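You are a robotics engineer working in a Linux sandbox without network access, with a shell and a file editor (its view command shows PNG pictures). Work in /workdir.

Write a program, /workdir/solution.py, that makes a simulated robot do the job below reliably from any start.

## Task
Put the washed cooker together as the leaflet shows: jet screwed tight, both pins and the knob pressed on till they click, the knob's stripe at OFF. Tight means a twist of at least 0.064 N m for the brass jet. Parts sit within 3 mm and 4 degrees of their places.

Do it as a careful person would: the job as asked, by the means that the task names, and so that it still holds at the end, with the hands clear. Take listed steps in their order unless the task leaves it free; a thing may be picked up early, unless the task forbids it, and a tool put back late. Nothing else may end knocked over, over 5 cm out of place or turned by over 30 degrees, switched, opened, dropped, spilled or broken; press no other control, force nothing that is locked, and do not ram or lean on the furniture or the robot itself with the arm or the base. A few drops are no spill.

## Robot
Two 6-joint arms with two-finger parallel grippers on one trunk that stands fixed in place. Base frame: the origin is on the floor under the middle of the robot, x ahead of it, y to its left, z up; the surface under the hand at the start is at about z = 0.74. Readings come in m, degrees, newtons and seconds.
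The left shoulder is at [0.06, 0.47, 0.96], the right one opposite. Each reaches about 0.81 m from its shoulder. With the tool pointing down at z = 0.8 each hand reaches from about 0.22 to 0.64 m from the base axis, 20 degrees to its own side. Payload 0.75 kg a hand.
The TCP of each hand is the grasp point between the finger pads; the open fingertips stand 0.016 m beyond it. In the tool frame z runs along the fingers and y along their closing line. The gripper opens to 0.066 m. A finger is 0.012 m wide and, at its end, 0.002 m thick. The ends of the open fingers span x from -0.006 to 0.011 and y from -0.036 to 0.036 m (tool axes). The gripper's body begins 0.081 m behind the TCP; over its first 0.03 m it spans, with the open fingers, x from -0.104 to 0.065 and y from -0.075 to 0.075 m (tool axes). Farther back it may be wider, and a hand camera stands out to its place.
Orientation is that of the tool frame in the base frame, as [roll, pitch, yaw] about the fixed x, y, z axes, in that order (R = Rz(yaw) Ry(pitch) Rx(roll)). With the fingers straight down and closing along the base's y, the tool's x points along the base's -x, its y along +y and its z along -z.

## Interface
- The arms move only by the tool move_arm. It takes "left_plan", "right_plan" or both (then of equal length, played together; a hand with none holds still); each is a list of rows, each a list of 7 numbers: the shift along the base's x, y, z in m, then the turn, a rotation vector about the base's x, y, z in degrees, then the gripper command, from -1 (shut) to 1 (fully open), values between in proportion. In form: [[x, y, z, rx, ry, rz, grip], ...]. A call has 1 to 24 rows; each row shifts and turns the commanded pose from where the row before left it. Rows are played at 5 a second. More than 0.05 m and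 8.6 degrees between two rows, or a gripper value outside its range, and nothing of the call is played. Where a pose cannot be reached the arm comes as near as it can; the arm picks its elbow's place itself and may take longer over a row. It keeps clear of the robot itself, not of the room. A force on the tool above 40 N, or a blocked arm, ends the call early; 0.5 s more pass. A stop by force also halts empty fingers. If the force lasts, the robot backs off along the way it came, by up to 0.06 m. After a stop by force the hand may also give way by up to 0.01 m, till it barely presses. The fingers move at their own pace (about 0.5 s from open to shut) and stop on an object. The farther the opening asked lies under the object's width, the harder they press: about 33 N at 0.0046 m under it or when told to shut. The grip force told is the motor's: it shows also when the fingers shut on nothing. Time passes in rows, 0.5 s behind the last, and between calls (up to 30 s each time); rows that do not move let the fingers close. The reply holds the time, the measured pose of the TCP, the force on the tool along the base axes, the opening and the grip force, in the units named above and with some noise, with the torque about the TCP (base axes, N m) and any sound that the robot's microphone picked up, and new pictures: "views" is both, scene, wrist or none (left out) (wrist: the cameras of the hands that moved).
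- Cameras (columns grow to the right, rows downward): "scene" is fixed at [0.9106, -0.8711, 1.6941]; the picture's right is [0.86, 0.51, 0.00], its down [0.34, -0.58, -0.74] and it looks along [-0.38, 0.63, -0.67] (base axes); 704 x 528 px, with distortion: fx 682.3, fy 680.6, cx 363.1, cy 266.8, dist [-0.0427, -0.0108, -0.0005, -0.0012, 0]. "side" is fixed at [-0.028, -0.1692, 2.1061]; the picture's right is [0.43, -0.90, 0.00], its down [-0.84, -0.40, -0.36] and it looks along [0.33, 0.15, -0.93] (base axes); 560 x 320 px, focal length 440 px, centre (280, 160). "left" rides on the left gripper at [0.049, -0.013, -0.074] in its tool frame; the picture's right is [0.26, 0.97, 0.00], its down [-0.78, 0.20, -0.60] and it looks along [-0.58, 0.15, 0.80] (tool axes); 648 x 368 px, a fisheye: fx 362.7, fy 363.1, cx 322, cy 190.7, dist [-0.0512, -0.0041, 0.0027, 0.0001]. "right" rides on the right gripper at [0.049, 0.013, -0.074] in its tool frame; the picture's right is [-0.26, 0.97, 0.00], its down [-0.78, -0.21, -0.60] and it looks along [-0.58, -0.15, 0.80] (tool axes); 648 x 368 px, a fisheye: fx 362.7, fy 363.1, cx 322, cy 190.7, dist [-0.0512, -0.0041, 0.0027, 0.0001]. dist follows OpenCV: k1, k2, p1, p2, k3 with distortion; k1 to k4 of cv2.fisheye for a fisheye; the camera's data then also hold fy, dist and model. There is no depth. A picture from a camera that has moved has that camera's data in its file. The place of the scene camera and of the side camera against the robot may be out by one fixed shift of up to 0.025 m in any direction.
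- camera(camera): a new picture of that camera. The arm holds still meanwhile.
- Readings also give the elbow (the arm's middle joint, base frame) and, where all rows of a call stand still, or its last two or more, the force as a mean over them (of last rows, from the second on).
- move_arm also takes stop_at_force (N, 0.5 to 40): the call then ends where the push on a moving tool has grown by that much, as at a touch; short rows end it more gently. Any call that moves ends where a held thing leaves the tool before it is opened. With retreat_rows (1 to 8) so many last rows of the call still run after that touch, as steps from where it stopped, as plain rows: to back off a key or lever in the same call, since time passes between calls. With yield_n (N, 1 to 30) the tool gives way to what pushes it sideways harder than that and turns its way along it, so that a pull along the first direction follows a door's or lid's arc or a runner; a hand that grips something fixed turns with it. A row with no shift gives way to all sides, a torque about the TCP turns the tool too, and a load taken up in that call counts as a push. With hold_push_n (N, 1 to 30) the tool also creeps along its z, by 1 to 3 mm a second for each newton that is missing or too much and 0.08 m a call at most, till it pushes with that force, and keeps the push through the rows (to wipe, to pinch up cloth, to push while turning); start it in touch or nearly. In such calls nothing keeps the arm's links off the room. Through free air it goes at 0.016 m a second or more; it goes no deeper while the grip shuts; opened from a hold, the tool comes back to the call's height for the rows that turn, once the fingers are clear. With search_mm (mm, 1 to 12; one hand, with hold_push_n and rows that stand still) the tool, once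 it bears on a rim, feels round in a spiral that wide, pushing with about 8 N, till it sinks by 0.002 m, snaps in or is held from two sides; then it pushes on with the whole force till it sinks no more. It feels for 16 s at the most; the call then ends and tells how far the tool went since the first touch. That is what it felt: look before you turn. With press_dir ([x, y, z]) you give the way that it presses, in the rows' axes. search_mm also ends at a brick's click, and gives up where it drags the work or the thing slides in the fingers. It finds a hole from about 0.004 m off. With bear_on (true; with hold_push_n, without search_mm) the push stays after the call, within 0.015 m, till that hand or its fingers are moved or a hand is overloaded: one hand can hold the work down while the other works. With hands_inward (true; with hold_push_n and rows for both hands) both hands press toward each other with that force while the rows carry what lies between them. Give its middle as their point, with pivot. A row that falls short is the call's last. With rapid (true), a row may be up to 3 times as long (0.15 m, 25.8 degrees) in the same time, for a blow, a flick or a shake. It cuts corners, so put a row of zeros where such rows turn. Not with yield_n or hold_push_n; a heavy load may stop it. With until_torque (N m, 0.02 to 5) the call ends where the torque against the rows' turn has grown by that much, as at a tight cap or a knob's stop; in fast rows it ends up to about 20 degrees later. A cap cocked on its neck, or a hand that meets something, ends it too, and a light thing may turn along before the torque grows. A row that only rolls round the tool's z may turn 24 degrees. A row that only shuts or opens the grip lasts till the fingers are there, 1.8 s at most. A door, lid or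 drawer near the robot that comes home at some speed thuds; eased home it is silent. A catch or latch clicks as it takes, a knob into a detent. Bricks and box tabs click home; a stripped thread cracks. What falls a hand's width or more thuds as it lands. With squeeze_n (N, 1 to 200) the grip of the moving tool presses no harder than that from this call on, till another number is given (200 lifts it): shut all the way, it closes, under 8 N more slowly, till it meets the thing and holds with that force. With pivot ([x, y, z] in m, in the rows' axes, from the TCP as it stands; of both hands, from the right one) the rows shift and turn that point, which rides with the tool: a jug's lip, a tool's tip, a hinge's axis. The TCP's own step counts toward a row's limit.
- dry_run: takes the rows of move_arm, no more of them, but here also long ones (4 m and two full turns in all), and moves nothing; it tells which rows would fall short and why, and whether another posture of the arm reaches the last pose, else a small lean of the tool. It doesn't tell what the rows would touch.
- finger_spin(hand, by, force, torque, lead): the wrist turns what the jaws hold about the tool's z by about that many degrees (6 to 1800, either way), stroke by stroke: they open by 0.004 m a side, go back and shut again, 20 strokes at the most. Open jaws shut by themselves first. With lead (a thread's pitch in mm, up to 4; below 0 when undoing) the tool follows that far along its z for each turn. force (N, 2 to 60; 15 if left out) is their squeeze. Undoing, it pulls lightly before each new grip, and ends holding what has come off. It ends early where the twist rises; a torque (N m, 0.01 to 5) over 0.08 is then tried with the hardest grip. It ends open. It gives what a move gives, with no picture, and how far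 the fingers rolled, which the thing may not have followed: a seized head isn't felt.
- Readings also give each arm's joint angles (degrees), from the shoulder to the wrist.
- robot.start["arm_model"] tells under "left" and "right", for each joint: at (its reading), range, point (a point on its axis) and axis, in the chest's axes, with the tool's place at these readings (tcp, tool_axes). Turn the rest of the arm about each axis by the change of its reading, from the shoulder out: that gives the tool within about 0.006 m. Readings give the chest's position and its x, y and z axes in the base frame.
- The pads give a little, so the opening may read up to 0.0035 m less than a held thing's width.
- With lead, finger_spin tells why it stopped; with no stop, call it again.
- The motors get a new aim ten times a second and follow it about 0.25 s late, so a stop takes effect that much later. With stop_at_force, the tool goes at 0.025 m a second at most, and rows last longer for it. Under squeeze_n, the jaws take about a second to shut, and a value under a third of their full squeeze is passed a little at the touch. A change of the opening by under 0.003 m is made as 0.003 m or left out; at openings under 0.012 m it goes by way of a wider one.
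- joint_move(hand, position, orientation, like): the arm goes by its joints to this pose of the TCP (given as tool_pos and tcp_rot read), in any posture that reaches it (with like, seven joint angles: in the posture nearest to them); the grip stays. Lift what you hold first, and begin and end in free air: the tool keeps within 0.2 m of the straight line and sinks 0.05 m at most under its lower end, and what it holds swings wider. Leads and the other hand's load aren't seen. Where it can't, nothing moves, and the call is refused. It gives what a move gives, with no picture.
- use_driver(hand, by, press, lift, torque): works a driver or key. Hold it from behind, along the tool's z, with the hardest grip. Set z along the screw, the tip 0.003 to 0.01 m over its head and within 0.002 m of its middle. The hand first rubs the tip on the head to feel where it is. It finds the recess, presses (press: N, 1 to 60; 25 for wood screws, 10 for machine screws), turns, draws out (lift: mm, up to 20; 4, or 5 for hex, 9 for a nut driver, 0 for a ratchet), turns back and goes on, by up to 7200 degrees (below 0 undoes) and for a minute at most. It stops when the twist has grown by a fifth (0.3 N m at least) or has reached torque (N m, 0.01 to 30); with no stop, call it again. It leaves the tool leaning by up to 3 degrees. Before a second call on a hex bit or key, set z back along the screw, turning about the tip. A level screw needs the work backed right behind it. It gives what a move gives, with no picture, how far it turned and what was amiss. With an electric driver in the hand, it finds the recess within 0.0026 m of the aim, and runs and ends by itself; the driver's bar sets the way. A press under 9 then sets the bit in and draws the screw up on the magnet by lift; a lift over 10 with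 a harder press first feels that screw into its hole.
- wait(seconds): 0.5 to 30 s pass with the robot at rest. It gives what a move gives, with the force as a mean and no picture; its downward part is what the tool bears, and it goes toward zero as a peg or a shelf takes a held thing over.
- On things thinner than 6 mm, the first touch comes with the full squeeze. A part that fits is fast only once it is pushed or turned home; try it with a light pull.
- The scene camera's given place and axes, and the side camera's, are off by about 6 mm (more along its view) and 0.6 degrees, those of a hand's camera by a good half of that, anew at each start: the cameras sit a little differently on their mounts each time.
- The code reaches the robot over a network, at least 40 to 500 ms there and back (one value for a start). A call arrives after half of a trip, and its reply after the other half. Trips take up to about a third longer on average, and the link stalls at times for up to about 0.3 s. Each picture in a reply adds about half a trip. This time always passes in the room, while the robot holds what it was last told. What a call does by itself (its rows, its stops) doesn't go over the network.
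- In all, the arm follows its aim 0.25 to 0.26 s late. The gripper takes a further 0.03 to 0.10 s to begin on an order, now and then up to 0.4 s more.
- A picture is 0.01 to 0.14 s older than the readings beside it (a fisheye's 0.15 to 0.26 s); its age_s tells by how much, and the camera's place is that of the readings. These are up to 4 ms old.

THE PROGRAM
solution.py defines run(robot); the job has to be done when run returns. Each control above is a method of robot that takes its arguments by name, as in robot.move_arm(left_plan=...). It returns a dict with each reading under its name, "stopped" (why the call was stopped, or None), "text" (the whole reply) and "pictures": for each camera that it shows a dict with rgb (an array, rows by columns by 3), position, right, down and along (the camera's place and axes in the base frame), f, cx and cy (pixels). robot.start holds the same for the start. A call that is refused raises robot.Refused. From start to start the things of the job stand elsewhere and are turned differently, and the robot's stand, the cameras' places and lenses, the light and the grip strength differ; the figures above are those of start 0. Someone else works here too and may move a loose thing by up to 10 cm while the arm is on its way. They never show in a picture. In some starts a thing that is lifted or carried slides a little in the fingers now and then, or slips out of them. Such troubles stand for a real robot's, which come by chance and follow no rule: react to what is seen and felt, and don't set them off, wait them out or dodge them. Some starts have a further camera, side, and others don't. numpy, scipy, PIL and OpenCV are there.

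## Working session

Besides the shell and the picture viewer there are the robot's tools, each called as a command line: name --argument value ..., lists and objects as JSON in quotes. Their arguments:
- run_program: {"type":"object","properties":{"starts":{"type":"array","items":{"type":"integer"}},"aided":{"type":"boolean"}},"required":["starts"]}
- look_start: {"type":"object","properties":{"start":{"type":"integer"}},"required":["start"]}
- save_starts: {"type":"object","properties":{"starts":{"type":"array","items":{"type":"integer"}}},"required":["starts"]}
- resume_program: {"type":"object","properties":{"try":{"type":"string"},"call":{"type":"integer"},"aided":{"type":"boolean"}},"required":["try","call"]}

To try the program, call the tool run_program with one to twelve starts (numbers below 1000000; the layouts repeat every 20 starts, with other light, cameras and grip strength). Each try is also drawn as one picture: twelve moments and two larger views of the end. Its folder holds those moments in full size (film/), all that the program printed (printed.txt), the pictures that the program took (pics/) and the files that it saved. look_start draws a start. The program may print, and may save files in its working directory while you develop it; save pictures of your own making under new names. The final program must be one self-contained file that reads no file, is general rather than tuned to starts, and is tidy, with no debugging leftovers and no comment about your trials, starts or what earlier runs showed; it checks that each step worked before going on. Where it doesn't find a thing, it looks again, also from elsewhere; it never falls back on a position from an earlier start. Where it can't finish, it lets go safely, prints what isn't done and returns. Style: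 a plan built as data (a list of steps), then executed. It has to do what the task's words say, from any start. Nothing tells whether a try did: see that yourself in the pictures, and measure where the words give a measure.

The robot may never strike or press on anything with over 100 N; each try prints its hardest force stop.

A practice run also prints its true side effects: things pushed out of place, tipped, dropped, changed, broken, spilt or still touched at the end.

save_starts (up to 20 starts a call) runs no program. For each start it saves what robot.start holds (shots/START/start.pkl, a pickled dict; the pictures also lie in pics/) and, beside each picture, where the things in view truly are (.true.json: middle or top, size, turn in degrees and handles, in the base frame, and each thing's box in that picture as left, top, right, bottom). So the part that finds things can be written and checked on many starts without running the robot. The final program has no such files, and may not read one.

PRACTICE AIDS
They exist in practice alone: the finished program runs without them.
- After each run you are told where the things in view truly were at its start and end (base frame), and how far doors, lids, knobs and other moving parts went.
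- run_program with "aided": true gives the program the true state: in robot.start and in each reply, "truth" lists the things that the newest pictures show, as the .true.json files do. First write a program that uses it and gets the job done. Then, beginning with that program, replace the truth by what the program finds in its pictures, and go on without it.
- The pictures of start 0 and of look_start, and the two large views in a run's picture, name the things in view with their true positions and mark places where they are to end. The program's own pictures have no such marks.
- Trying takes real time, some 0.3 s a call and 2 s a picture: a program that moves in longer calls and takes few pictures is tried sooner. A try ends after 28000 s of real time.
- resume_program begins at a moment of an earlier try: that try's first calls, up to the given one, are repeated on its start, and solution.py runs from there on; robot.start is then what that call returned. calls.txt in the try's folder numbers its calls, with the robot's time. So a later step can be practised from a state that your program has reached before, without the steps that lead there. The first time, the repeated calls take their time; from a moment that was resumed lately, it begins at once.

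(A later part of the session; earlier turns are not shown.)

```bash
cd /workdir; ls -la src dev; wc -l src/*.py; cat dev/build.sh; cat dev/dev.sh
```

```text
dev:
total 352
drwxr-xr-x  2 agent agent  4096 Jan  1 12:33 .
drwxr-xr-x 10 agent agent  4096 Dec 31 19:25 ..
-rw-r--r--  1 agent agent   682 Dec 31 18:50 b2.py
-rw-r--r--  1 agent agent  1852 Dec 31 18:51 b3.py
-rw-r--r--  1 agent agent  2642 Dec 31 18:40 base0.py
-rw-r--r--  1 agent agent  6766 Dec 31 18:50 bodyfit.py
-rwxr-xr-x  1 agent agent   219 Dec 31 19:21 build.sh
-rw-r--r--  1 agent agent  1158 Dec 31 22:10 col.py
-rw-r--r--  1 agent agent  2303 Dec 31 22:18 cookfit.py
-rw-r--r--  1 agent agent 96106 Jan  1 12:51 core.py
-rw-r--r--  1 agent agent   910 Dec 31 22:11 d1.py
-rw-r--r--  1 agent agent   917 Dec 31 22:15 d2.py
-rwxr-xr-x  1 agent agent   342 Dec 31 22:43 dev.sh
-rw-r--r--  1 agent agent  1029 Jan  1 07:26 drops.py
-rw-r--r--  1 agent agent   853 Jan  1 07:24 drw.py
-rw-r--r--  1 agent agent   195 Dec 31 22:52 ed.py
-rw-r--r--  1 agent agent   818 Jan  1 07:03 fake.py
-rw-r--r--  1 agent agent  1106 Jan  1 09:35 feas.py
-rw-r--r--  1 agent agent  1029 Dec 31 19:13 fing.py
-rw-r--r--  1 agent agent  3369 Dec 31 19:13 fing2.py
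-rw-r--r--  1 agent agent  1080 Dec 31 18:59 jx.py
-rw-r--r--  1 agent agent   542 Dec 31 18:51 kin0.py
-rw-r--r--  1 agent agent  1506 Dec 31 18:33 lay.py
-rw-r--r--  1 agent agent  1458 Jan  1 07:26 m1.py
-rw-r--r--  1 agent agent   253 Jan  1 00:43 models.py
-rw-r--r--  1 agent agent   632 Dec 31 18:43 mont.py
-rw-r--r--  1 agent agent  1202 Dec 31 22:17 p1.py
-rw-r--r--  1 agent agent   546 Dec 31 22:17 p2.py
-rw-r--r--  1 agent agent  1375 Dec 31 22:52 plan0.py
-rw-r--r--  1 agent agent   752 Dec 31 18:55 plot.py
-rw-r--r--  1 agent agent  2963 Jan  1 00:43 rim2.py
-rw-r--r--  1 agent agent  1718 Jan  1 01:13 rim3.py
-rw-r--r--  1 agent agent  3105 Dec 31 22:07 rimfit.py
-rw-r--r--  1 agent agent   223 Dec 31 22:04 s1.py
-rw-r--r--  1 agent agent   943 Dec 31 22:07 s2.py
-rw-r--r--  1 agent agent   599 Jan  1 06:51 sh.py
-rw-r--r--  1 agent agent  3665 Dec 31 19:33 shapefit.py
-rw-r--r--  1 agent agent   888 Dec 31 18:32 sheet.py
-rw-r--r--  1 agent agent   664 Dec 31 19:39 show.py
-rw-r--r--  1 agent agent  9141 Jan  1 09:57 spy.py
-rw-r--r--  1 agent agent  1640 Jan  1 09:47 st.py
-rw-r--r--  1 agent agent  1324 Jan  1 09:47 st2.py
-rw-r--r--  1 agent agent  1045 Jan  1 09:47 st3.py
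-rw-r--r--  1 agent agent   672 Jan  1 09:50 st4.py
-rw-r--r--  1 agent agent  1139 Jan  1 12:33 st5.py
-rw-r--r--  1 agent agent   511 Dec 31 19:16 t1.py
-rw-r--r--  1 agent agent   652 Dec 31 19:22 t2.py
-rw-r--r--  1 agent agent   704 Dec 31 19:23 t3.py
-rw-r--r--  1 agent agent  1228 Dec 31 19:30 t4.py
-rw-r--r--  1 agent agent   758 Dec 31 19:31 t5.py
-rw-r--r--  1 agent agent  1218 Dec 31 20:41 t6.py
-rw-r--r--  1 agent agent   574 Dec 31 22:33 t7.py
-rw-r--r--  1 agent agent  1468 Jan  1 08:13 tubeend.py
-rw-r--r--  1 agent agent  1627 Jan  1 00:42 v1.py
-rw-r--r--  1 agent agent   345 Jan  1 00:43 v2.py
-rw-r--r--  1 agent agent  1015 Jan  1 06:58 verdict.py
-rw-r--r--  1 agent agent  2106 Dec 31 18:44 vis0.py
-rw-r--r--  1 agent agent 11424 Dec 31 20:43 x0.py
-rw-r--r--  1 agent agent   775 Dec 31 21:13 x1.py
-rw-r--r--  1 agent agent   893 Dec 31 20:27 z.py

src:
total 124
drwxr-xr-x  2 agent agent  4096 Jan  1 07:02 .
drwxr-xr-x 10 agent agent  4096 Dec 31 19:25 ..
-rw-r--r--  1 agent agent  2511 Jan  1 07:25 a_geometry.py
-rw-r--r--  1 agent agent  6537 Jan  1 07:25 b_shapes.py
-rw-r--r--  1 agent agent 12086 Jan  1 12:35 c_view.py
-rw-r--r--  1 agent agent 14896 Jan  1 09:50 d_arm.py
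-rw-r--r--  1 agent agent  6681 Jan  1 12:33 e_parts.py
-rw-r--r--  1 agent agent  4388 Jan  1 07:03 f_survey.py
-rw-r--r--  1 agent agent  5092 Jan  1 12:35 f_zfind.py
-rw-r--r--  1 agent agent  2915 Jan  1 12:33 g_work.py
-rw-r--r--  1 agent agent 12623 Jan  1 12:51 h_scout.py
-rw-r--r--  1 agent agent 10702 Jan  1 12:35 i_hand.py
-rw-r--r--  1 agent agent  7205 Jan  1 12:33 j_fit.py
-rw-r--r--  1 agent agent  3352 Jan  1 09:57 j_zway.py
-rw-r--r--  1 agent agent  7118 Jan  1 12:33 k_job.py
  109 src/a_geometry.py
  137 src/b_shapes.py
  240 src/c_view.py
  278 src/d_arm.py
  102 src/e_parts.py
   87 src/f_survey.py
   95 src/f_zfind.py
   64 src/g_work.py
  229 src/h_scout.py
  199 src/i_hand.py
  172 src/j_fit.py
   61 src/j_zway.py
  165 src/k_job.py
 1938 total
#!/bin/bash
# build.sh [experiment file]: concatenates src/*.py (and the experiment, whose run() wins) into solution.py
cd /workdir; cat src/*.py $1 > solution.py; python3 -m py_compile solution.py && wc -l solution.py
#!/bin/bash
# dev.sh [until] [run step]: builds solution.py with logging
cd /workdir; cp dev/spy.py /tmp/x.py; [ -n "$EXTRA" ] && cat $EXTRA >> /tmp/x.py
echo "UNTIL='$1'" >> /tmp/x.py
if [ -n "$2" ]; then echo "RESUME=('$2','$3')" >> /tmp/x.py; grep "STEP $3" runs/$2/log.txt; else echo "RESUME=None" >> /tmp/x.py; fi
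dev/build.sh /tmp/x.py
```

```bash
cd /workdir; cat src/a_geometry.py src/b_shapes.py src/c_view.py
```

```text
import copy
from collections import Counter, namedtuple
from itertools import product

import cv2
import numpy as np
from scipy.optimize import least_squares
from scipy.spatial.transform import Rotation

MM = 0.001
DEG = np.pi / 180
UP = np.array([0.0, 0.0, 1.0])


class Setback(Exception):
    """An attempt at a step has failed."""


# ---------------------------------------------------------------- poses (4 x 4)

def frame(at=(0, 0, 0), axes=np.eye(3)):
    pose = np.eye(4)
    pose[:3, :3], pose[:3, 3] = axes, at
    return pose


def spin(rotvec):
    return cv2.Rodrigues(np.asarray(rotvec, float))[0]


def rotvec(axes):
    return Rotation.from_matrix(axes).as_rotvec()


def about(axis, degrees):
    return spin(np.eye(3)["xyz".index(axis)] * degrees * DEG)


def upright(at, yaw=0.0):
    return frame(at, about("z", yaw))


def inverse(pose):
    return frame(-pose[:3, :3].T @ pose[:3, 3], pose[:3, :3].T)


def carry(pose, points):
    return np.asarray(points, float) @ pose[:3, :3].T + pose[:3, 3]


def nudged(pose, twist):
    """The pose shifted by twist[:3] and turned about its own origin by twist[3:]."""
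    return frame(pose[:3, 3] + twist[:3], spin(twist[3:]) @ pose[:3, :3])


def shifted(pose, by):
    return frame(pose[:3, 3] + by, pose[:3, :3])


def gap(start, end):
    """The twist that takes one pose to another."""
    return np.r_[end[:3, 3] - start[:3, 3], rotvec(end[:3, :3] @ start[:3, :3].T)]


def heading(vector):
    return np.arctan2(vector[1], vector[0]) / DEG


def yaw_of(pose):
    return heading(pose[:3, 0])


def tilt_of(pose):
    return np.arccos(np.clip(pose[2, 2], -1, 1)) / DEG


def stands(pose):
    return tilt_of(pose) < 2


def lies(pose):
    return tilt_of(pose) > 60


def wrap(degrees, period=360):
    return (degrees + period / 2) % period - period / 2


def flat(vector):
    return float(np.hypot(vector[0], vector[1]))


def unit(vectors):
    return vectors / (np.linalg.norm(vectors, axis=-1, keepdims=True) + 1e-12)


def squared_up(axes):
    u, _, v = np.linalg.svd(np.array(axes, float))
    return u @ v


def spread(*sigmas):
    """Standard deviations of a pose: three in mm, three in degrees."""
    return np.array(sigmas, float) * ([MM] * 3 + [DEG] * 3)


def hinged(pose, point, shift_axes, turn_axes):
    """The six twists of a pose that shift it along some axes and turn it about others through a point."""
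    return np.block([[shift_axes, np.cross(turn_axes.T, pose[:3, 3] - point).T], [np.zeros((3, 3)), turn_axes]])


# ---------------------------------------------------------------- shapes (sizes in mm)

SKIN = 0.35 * MM


def line(a, b, step):
    """Points along a straight edge, and its direction at each."""
    count = max(1, int(np.linalg.norm(b - a) / step))
    return a + (b - a) * ((np.arange(count) + 0.5) / count)[:, None], np.tile(unit(b - a), (count, 1))


def slab(points, eye, low, high):
    """The stretch (0 to 1) of each sight line that runs between two heights."""
    if high - low < 2 * SKIN:
        return np.zeros((2, len(points)))
    rise = eye[2] - points[:, 2]
    rise = np.where(abs(rise) < 1e-9, 1e-9, rise)
    a, b = (low + SKIN - points[:, 2]) / rise, (high - SKIN - points[:, 2]) / rise
    return np.maximum(np.minimum(a, b), 0), np.minimum(np.maximum(a, b), 1)


class Round:
    """A disc, ring or cone. Rims: T and B are its top and bottom, t and b its bore's, S its sides."""

    def __init__(self, low, high, radius, bore=0, top=None, at=(0, 0), colour="grey", rims="TBtbS"):
        self.low, self.high, self.radius, self.bore = low * MM, high * MM, radius * MM, bore * MM
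        self.top = self.radius if top is None else top * MM
        self.at, self.colour, self.rims = np.r_[at, 0] * MM, colour, rims

    def circle(self, radius, height, step):
        count = int(np.clip(2 * np.pi * radius / step, 10, 72))
        angle = np.arange(count) * 2 * np.pi / count
        out = np.c_[np.cos(angle), np.sin(angle), np.zeros(count)]
        return self.at + radius * out + height * UP, np.cross(UP, out)

    def moved(self, by):
        twin = copy.copy(self)
        twin.at, twin.low, twin.high = self.at + by * [1, 1, 0], self.low + by[2], self.high + by[2]
        return twin

    def edges(self, eye, step):
        rims = dict(T=(self.top, self.high), B=(self.radius, self.low),
                    t=(self.bore, self.high), b=(self.bore, self.low))
        found = [self.circle(*rim, step) for key, rim in rims.items() if key in self.rims and rim[0]]
        away = eye - self.at
        if "S" in self.rims and flat(away) > 1.5 * self.radius:
            for side in (-1, 1):
                out = about("z", heading(away) + side * np.arccos(self.radius / flat(away)) / DEG)[:, 0]
                found.append(line(self.at + self.radius * out + self.low * UP,
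                                  self.at + self.top * out + self.high * UP, step))
        return found

    def skin(self, step):
        levels = (0.25, 0.75)
        top = [self.circle(self.bore + k * (self.top - self.bore), self.high, step)[0] for k in levels]
        wall = [self.circle(self.radius + k * (self.top - self.radius),
                            self.low + k * (self.high - self.low), step)[0] for k in levels]
        return np.vstack(top + wall)

    def distance(self, points):
        out = np.linalg.norm((points - self.at)[:, :2], axis=1)
        return np.max([out - self.radius, self.bore - out, points[:, 2] - self.high, self.low - points[:, 2]], 0)

    def hides(self, points, eye):
        first, last = slab(points, eye, self.low, self.high)
        start, way = (points - self.at)[:, :2], (eye - points)[:, :2]
        nearest = np.clip(-(start * way).sum(1) / ((way * way).sum(1) + 1e-12), first, last)
        near, a, b = (np.linalg.norm(start + way * t[:, None], axis=1) for t in (nearest, first, last))
        return (first < last) & (near < min(self.radius, self.top) - SKIN) & (np.maximum(a, b) > self.bore + SKIN)


class Prism:
    """An upright prism on a convex outline that runs anticlockwise."""

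    def __init__(self, low, high, outline, colour="grey", rims="TBS"):
        self.low, self.high, self.colour, self.rims = low * MM, high * MM, colour, rims
        self.corners = np.c_[outline, np.zeros(len(outline))] * MM
        self.next, self.radius = np.roll(self.corners, -1, 0), np.linalg.norm(self.corners, axis=1).max()

    def moved(self, by):
        return Prism((self.low + by[2]) / MM, (self.high + by[2]) / MM, (self.corners + by)[:, :2] / MM, self.colour, self.rims)

    def edges(self, eye, step):
        found = []
        for a, b in zip(self.corners, self.next):
            low, high = self.low * UP, self.high * UP
            ends = dict(T=(a + high, b + high), B=(a + low, b + low), S=(a + low, a + high))
            found += [line(*ends[key], max(step, np.linalg.norm(b - a) / 40)) for key in self.rims]
        return found

    def skin(self, step):
        middle = self.corners.mean(0)
        rim = np.vstack([line(a, b, step)[0] for a, b in zip(self.corners, self.next)])
        return np.vstack([(rim + middle) / 2 + self.high * UP, rim + (self.low + self.high) / 2 * UP])

    def distance(self, points):
        sides = [(points - a) @ unit(np.cross(b - a, UP)) for a, b in zip(self.corners, self.next)]
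        return np.max(sides + [points[:, 2] - self.high, self.low - points[:, 2]], 0)

    def hides(self, points, eye):
        first, last = slab(points, eye, self.low, self.high)
        for a, b in zip(self.corners, self.next):
            out = unit(np.cross(b - a, UP))
            outside, rate = (points - a) @ out + SKIN, (eye - points) @ out
            crossing = -outside / np.where(abs(rate) < 1e-9, 1e-9, rate)
            first = np.where(rate < 0, np.maximum(first, crossing), first)
            last = np.where(rate < 0, last, np.minimum(last, crossing))
        return first < last


def box(x0, x1, y0, y1, yaw=0):
    return np.array([(x0, y0), (x1, y0), (x1, y1), (x0, y1)]) @ about("z", yaw)[:2, :2].T


def polygon(radius, sides):
    return np.array([about("z", k * 360 / sides)[:2, 0] * radius for k in range(sides)])


def hidden(solids, pose, points, eye):
    """Which points the solids, standing at pose, hide from the eye."""
    back = inverse(pose)
    points, eye = carry(back, points), carry(back, eye)
    return np.any([solid.hides(points, eye) for solid in solids], 0)


def outline(solids, pose, eye, step):
    """The visible edges of the solids, in their own frame: points and directions."""
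    eye = carry(inverse(pose), eye)
    edges = [edge for solid in solids for edge in solid.edges(eye, step)]
    points, ways = (np.vstack(column) for column in zip(*edges))
    seen = np.flatnonzero(~hidden(solids, np.eye(4), points, eye))
    if lies(pose):      # rims that are seen edge-on would count many times over
        cells = np.round(points[seen] @ np.linalg.svd(eye[None])[2][1:].T / step)
        seen = seen[np.unique(cells, axis=0, return_index=True)[1]]
    return points[seen], ways[seen]


# ---------------------------------------------------------------- pictures

# One finger in the tool frame (mm; y counts from its inner face): its crisp edges, and its bulk.
FINGER_EDGES = np.array([[(7.2, 0, 15.5), (-0.9, 0, 15.5)],
                         [(-2.5, 0.2, 13.1), (-11.3, 2.6, -11.6)],
                         [(8.3, 3.2, 13.9), (11.7, 9.8, -2.4)]]) * MM
FINGER_BULK = [np.array(points) * MM for points in (
    [(8, 0, 15.5), (8, 2.6, 15.5), (-1.7, 0, 15.5), (-1.7, 2.6, 15.5), (16, 18, -22),
     (17, 0, -48), (17, 24, -48), (-24, 6, -48), (-24, 24, -48)],
    [(10 + 12 * np.cos(a), y, -44 + 12 * np.sin(a)) for a in np.arange(12) * np.pi / 6 for y in (8, 38)],
    [(x, y, -48) for x in (-30, 5) for y in (10, 55)])]

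# For each colour: the least and the most yellowness, redness and brightness that it shows.
COLOURS = dict(brass=[(0.125, 0, 0.1), (1, 0.13, 2)], copper=[(0.03, 0.12, 0.1), (0.16, 1, 2)],
               red=[(-0.06, 0.09, 0.1), (0.04, 1, 2)], white=[(-0.05, -0.05, 0.72), (0.05, 0.04, 2)],
               grey=[(-0.06, -0.06, 0.25), (0.04, 0.03, 0.92)], black=[(-0.08, -0.08, -1), (0.05, 0.04, 0.6)],
               shade=[(-0.08, -0.08, -1), (0.12, 0.1, 0.64)], enamel=[(-0.08, -0.08, -1), (0.05, 0.04, 0.85)],
               ceramic=[(-0.05, -0.05, 0.4), (0.05, 0.06, 2)])


def on_fingers(points, opening):
    """Points of one finger, laid on both."""
    return [(points + [0, opening / 2, 0]) * [1, side, 1] for side in (1, -1)]


def sample(image, pixels):
    """The image at these pixels, and 0 outside it."""
    grid = np.asarray(pixels, np.float32).reshape(-1, 2)
    count = len(grid)
    grid = np.pad(grid, ((0, -count % 256), (0, 0))).reshape(-1, 256, 2)
    values = cv2.remap(image, grid, None, cv2.INTER_LINEAR)
    return values.reshape(-1, *image.shape[2:])[:count].reshape(*np.shape(pixels)[:-1], *image.shape[2:])


class View:
    """A picture of a hand's fisheye camera, taken from a known pose."""

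    def __init__(self, picture, pose):
        self.picture, self.rgb, self.pose = picture, picture["rgb"], pose
        self.focal = np.array([picture["f"], picture["fy"]])
        self.centre = np.array([picture["cx"], picture["cy"]])
        self.dist = np.array(picture["dist"][:4])
        self.image = cv2.GaussianBlur(self.rgb.astype(np.float32), (0, 0), 0.7)
        self.free = np.pad(np.ones(np.array(self.rgb.shape[:2]) - 4, np.float32), 2)
        self.blockers, self.maps = [], {}

    @property
    def eye(self):
        return self.pose[:3, 3]

    def bend(self, angle):
        return 1 + angle ** 2 * np.polyval(self.dist[::-1], angle ** 2)

    def project(self, points):
        local = (points - self.eye) @ self.pose[:3, :3]
        off = np.hypot(local[..., 0], local[..., 1]) + 1e-12
        angle = np.minimum(np.arctan2(off, local[..., 2]), 1.5)
        return local[..., :2] * (angle * self.bend(angle) / off)[..., None] * self.focal + self.centre

    def ray(self, pixels):
        off = (np.asarray(pixels, float) - self.centre) / self.focal
        angle = bent = np.linalg.norm(off, axis=-1, keepdims=True) + 1e-12
        for _ in range(8):
            angle = bent / self.bend(angle)
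        return np.concatenate([off / bent * np.sin(angle), np.cos(angle)], -1) @ self.pose[:3, :3].T

    def on_level(self, pixels, height):
        ray = self.ray(pixels)
        return self.eye + ray * ((height - self.eye[2]) / np.minimum(ray[..., 2:], -1e-3))

    def mask_fingers(self, tool, opening):
        for bulk in FINGER_BULK:
            for finger in on_fingers(bulk, opening):
                between = np.linspace(0, 1, 9)[:, None, None, None]
                cloud = (finger[:, None] * between + finger[None] * (1 - between)).reshape(-1, 3)
                hull = cv2.convexHull(np.round(self.project(carry(tool, cloud))).astype(np.int32))
                cv2.fillConvexPoly(self.free, hull, 0)
                cv2.polylines(self.free, [hull], True, 0, 4)

    def sees(self, points):
        seen = sample(self.free, self.project(points)) > 0.99
        for solids, pose in self.blockers:
            seen &= ~hidden(solids, pose, points, self.eye)
        return seen

    def across(self, points, ways):
        """Where edge points fall in the picture, and the direction across each edge."""
        pixels = self.project(points)
        along = unit(self.project(points + ways * 0.1 * MM) - pixels)
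        return pixels, along[..., ::-1] * [1, -1]

    def find_edges(self, pixels, normals, reach):
        """For each point: how far along its normal the likeliest edge lies, and how clear it is."""
        steps = np.arange(-reach - 1.5, reach + 1.51, 0.5)
        comb = pixels[:, None] + normals[:, None] * steps[:, None]
        along = (normals[:, ::-1] * [1, -1])[:, None]
        profile = sum(sample(self.image, comb + k * along) for k in (-1, 0, 1)) / 3
        free = sample(self.free, comb) > 0.99
        slope = np.linalg.norm(profile[:, 2:] - profile[:, :-2], axis=2)
        slope *= 140 / (40 + (profile[:, 2:] + profile[:, :-2]).mean(2) / 2)
        left, middle, right = slope[:, :-2], slope[:, 1:-1], slope[:, 2:]
        peak = (middle >= left) & (middle > right) & free[:, :-4] & free[:, 4:]
        merit = peak * np.minimum(middle, 25 + middle / 10) * np.exp(-(steps[2:-2] / reach) ** 2)
        best = np.arange(len(pixels)), merit.argmax(1)
        curve = np.minimum(left[best] - 2 * middle[best] + right[best], -1e-6)
        offset = steps[2:-2][best[1]] + np.clip(0.25 * (left[best] - right[best]) / curve, -0.25, 0.25)
        return offset, np.clip((middle[best] - 3) / 10, 0, 1) * peak[best]

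    def grain(self, blur):
        """The direction and strength of the picture's edges, spread over blur pixels."""
        if blur not in self.maps:
            gain = 17 / (40 + self.image.mean(2, keepdims=True))
            dx, dy = (cv2.Sobel(self.image, -1, *order) * gain for order in ((1, 0), (0, 1)))
            grain = np.dstack([(dx * dx - dy * dy).sum(2), 2 * (dx * dy).sum(2)])
            grain *= (self.free / ((dx * dx + dy * dy).sum(2) + 50))[..., None]
            self.maps[blur] = cv2.GaussianBlur(grain, (0, 0), blur)
        return self.maps[blur]

    def scan(self, points, ways, shifts, blur):
        """For each shift of these edges: how well the picture's edges run along them, to within blur pixels."""
        x, y = self.across(points + shifts.mean(0), ways)[1].T
        grain = sample(self.grain(blur), self.project(points + shifts[:, None]))
        return (grain * np.c_[x * x - y * y, 2 * x * y]).sum(2).mean(1)

    def clutter(self, points):
        """How much of the picture at these points is edges, from 0 to 1."""
        return (np.linalg.norm(sample(self.grain(1.6), self.project(points)), axis=1) * self.sees(points)).mean()

    def hue(self, colour):
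        red, green, blue = self.image.transpose(2, 0, 1)
        total = red + green + blue + 20
        tones = np.dstack([(green - blue) / total, (red - green) / total, total / np.percentile(total, 90)])
        low, high = np.array(COLOURS[colour])
        return np.clip(np.minimum(tones - low, high - tones) / [0.03, 0.03, 0.2] + 0.5, 0, 1).prod(2)

    def dots(self):
        """How clearly each pixel has a small dark spot beside it."""
        found = 0
        for blur in (1.3, 2.6):
            smooth = cv2.GaussianBlur(np.log(self.image.mean(2) + 30), (0, 0), blur)
            xx, yy, xy = (cv2.Sobel(smooth, -1, *order) for order in ((2, 0), (0, 2), (1, 1)))
            found = np.maximum(found, (xx + yy - np.hypot(xx - yy, 2 * xy)) * blur ** 2)
        return cv2.dilate(np.clip(2.5 * found - 0.4, 0, 1) * cv2.erode(self.free, np.ones((7, 7))), np.ones((15, 15)))

    def tint(self, colour):
        """How well each pixel has this colour, from 0 to 1."""
        if colour not in self.maps:
            self.maps[colour] = ((self.dots() if colour == "dotted" else self.hue(colour)) * self.free).astype(np.float32)
        return self.maps[colour]

    def colour_match(self, solids, pose, shifts=np.zeros((1, 3))):
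        """For each shift of the solids: how well the picture has their colours."""
        found, shown = 0, 1e-3
        for solid in solids:
            if solid.colour:
                points = carry(pose, solid.skin(max(3 * MM, solid.radius / 2)))
                points = points[~hidden(solids, pose, points, self.eye)]
                if len(points):
                    pixels = self.project(points + shifts[:, None])
                    found = found + sample(self.tint(solid.colour), pixels).sum(1)
                    shown = shown + sample(self.free, pixels).sum(1)
        return found / shown + np.zeros(len(shifts))


class Fit:
    """A shape's pose as pictures show it."""

    def __init__(self, pose, matched=0.0, expected=0, information=None):
        self.pose, self.matched, self.expected, self.information = pose, matched, expected, information
        self.share = self.merit = matched / max(expected, 12)


def fit_edges(views, edges_of, pose, sigma, reaches, start=None):
    """Moves a shape till its edges lie on those in the pictures; sigma is how far the pose may be off.

    edges_of(view, pose) gives the edges that should show; reaches are the search widths in pixels.
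    """
    sigma = np.asarray(sigma)
    loose = sigma if sigma.ndim == 2 else np.diag(sigma)
    twist = np.zeros(6) if start is None else np.linalg.lstsq(loose, gap(pose, start), rcond=None)[0]
    fit = Fit(pose)
    for reach in reaches:
        now = nudged(pose, loose @ twist)
        offsets, weights, slopes = [], [], []
        for view in views:
            points, ways = edges_of(view, now)
            points, ways = carry(now, points), ways @ now[:3, :3].T
            seen = view.sees(points)
            if not seen.any():
                continue
            points = points[seen]
            pixels, normals = view.across(points, ways[seen])
            offset, weight = view.find_edges(pixels, normals, reach)
            rate = np.stack([((view.project(points + 0.1 * MM * axis) - pixels) * normals).sum(1)
                             for axis in np.eye(3)], 1) / (0.1 * MM)
            offsets.append(offset)
            weights.append(weight)
            slopes.append(np.c_[rate, np.cross(points - now[:3, 3], rate)])
        if not offsets:
            return Fit(pose)
        offset, weight, slope = np.concatenate(offsets), np.concatenate(weights), np.vstack(slopes)
        scale, step = max(reach / 4, 0.7), np.zeros(6)
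        for soft in (3, 2, 1.5, 1, 1):
            miss = offset - slope @ loose @ step
            trust = weight / (1 + (miss / (soft * scale)) ** 2) / (1.5 * scale) ** 2
            information = slope.T @ (slope * trust[:, None])
            step = np.linalg.solve(loose.T @ information @ loose + np.eye(6),
                                   loose.T @ slope.T @ (trust * offset) - twist)
        miss = offset - slope @ loose @ step
        twist = twist + step
        fit = Fit(nudged(pose, loose @ twist), (weight * np.exp(-miss ** 2 / 2)).sum(), len(miss), information)
    return fit


def edges_of(solids):
    def edges(view, pose):
        pixel = np.linalg.norm(view.eye - pose[:3, 3]) / view.focal[0]
        return outline(solids, pose, view.eye, 3.5 * pixel)
    return edges


def fit_shape(views, solids, pose, sigma, reaches=(6, 4, 3, 2.5, 2), start=None):
    return fit_edges(views, edges_of(solids), pose, sigma, reaches, start)


def lattice(step, *halves):
    """Shifts, step apart, out to these half widths along x, y and z."""
    ticks = [np.arange(-int(half / step), int(half / step) + 1) * step for half in halves]
    return np.stack(np.meshgrid(*ticks), -1).reshape(-1, 3)


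def peaks(places, scores, apart, count):
    """Indices of the best scores whose places lie apart."""
    scores, found = np.array(scores, float), []
    while len(found) < count and np.isfinite(scores).any():
        found.append(scores.argmax())
        scores[np.linalg.norm(places - places[found[-1]], axis=1) < apart] = -np.inf
    return found
```

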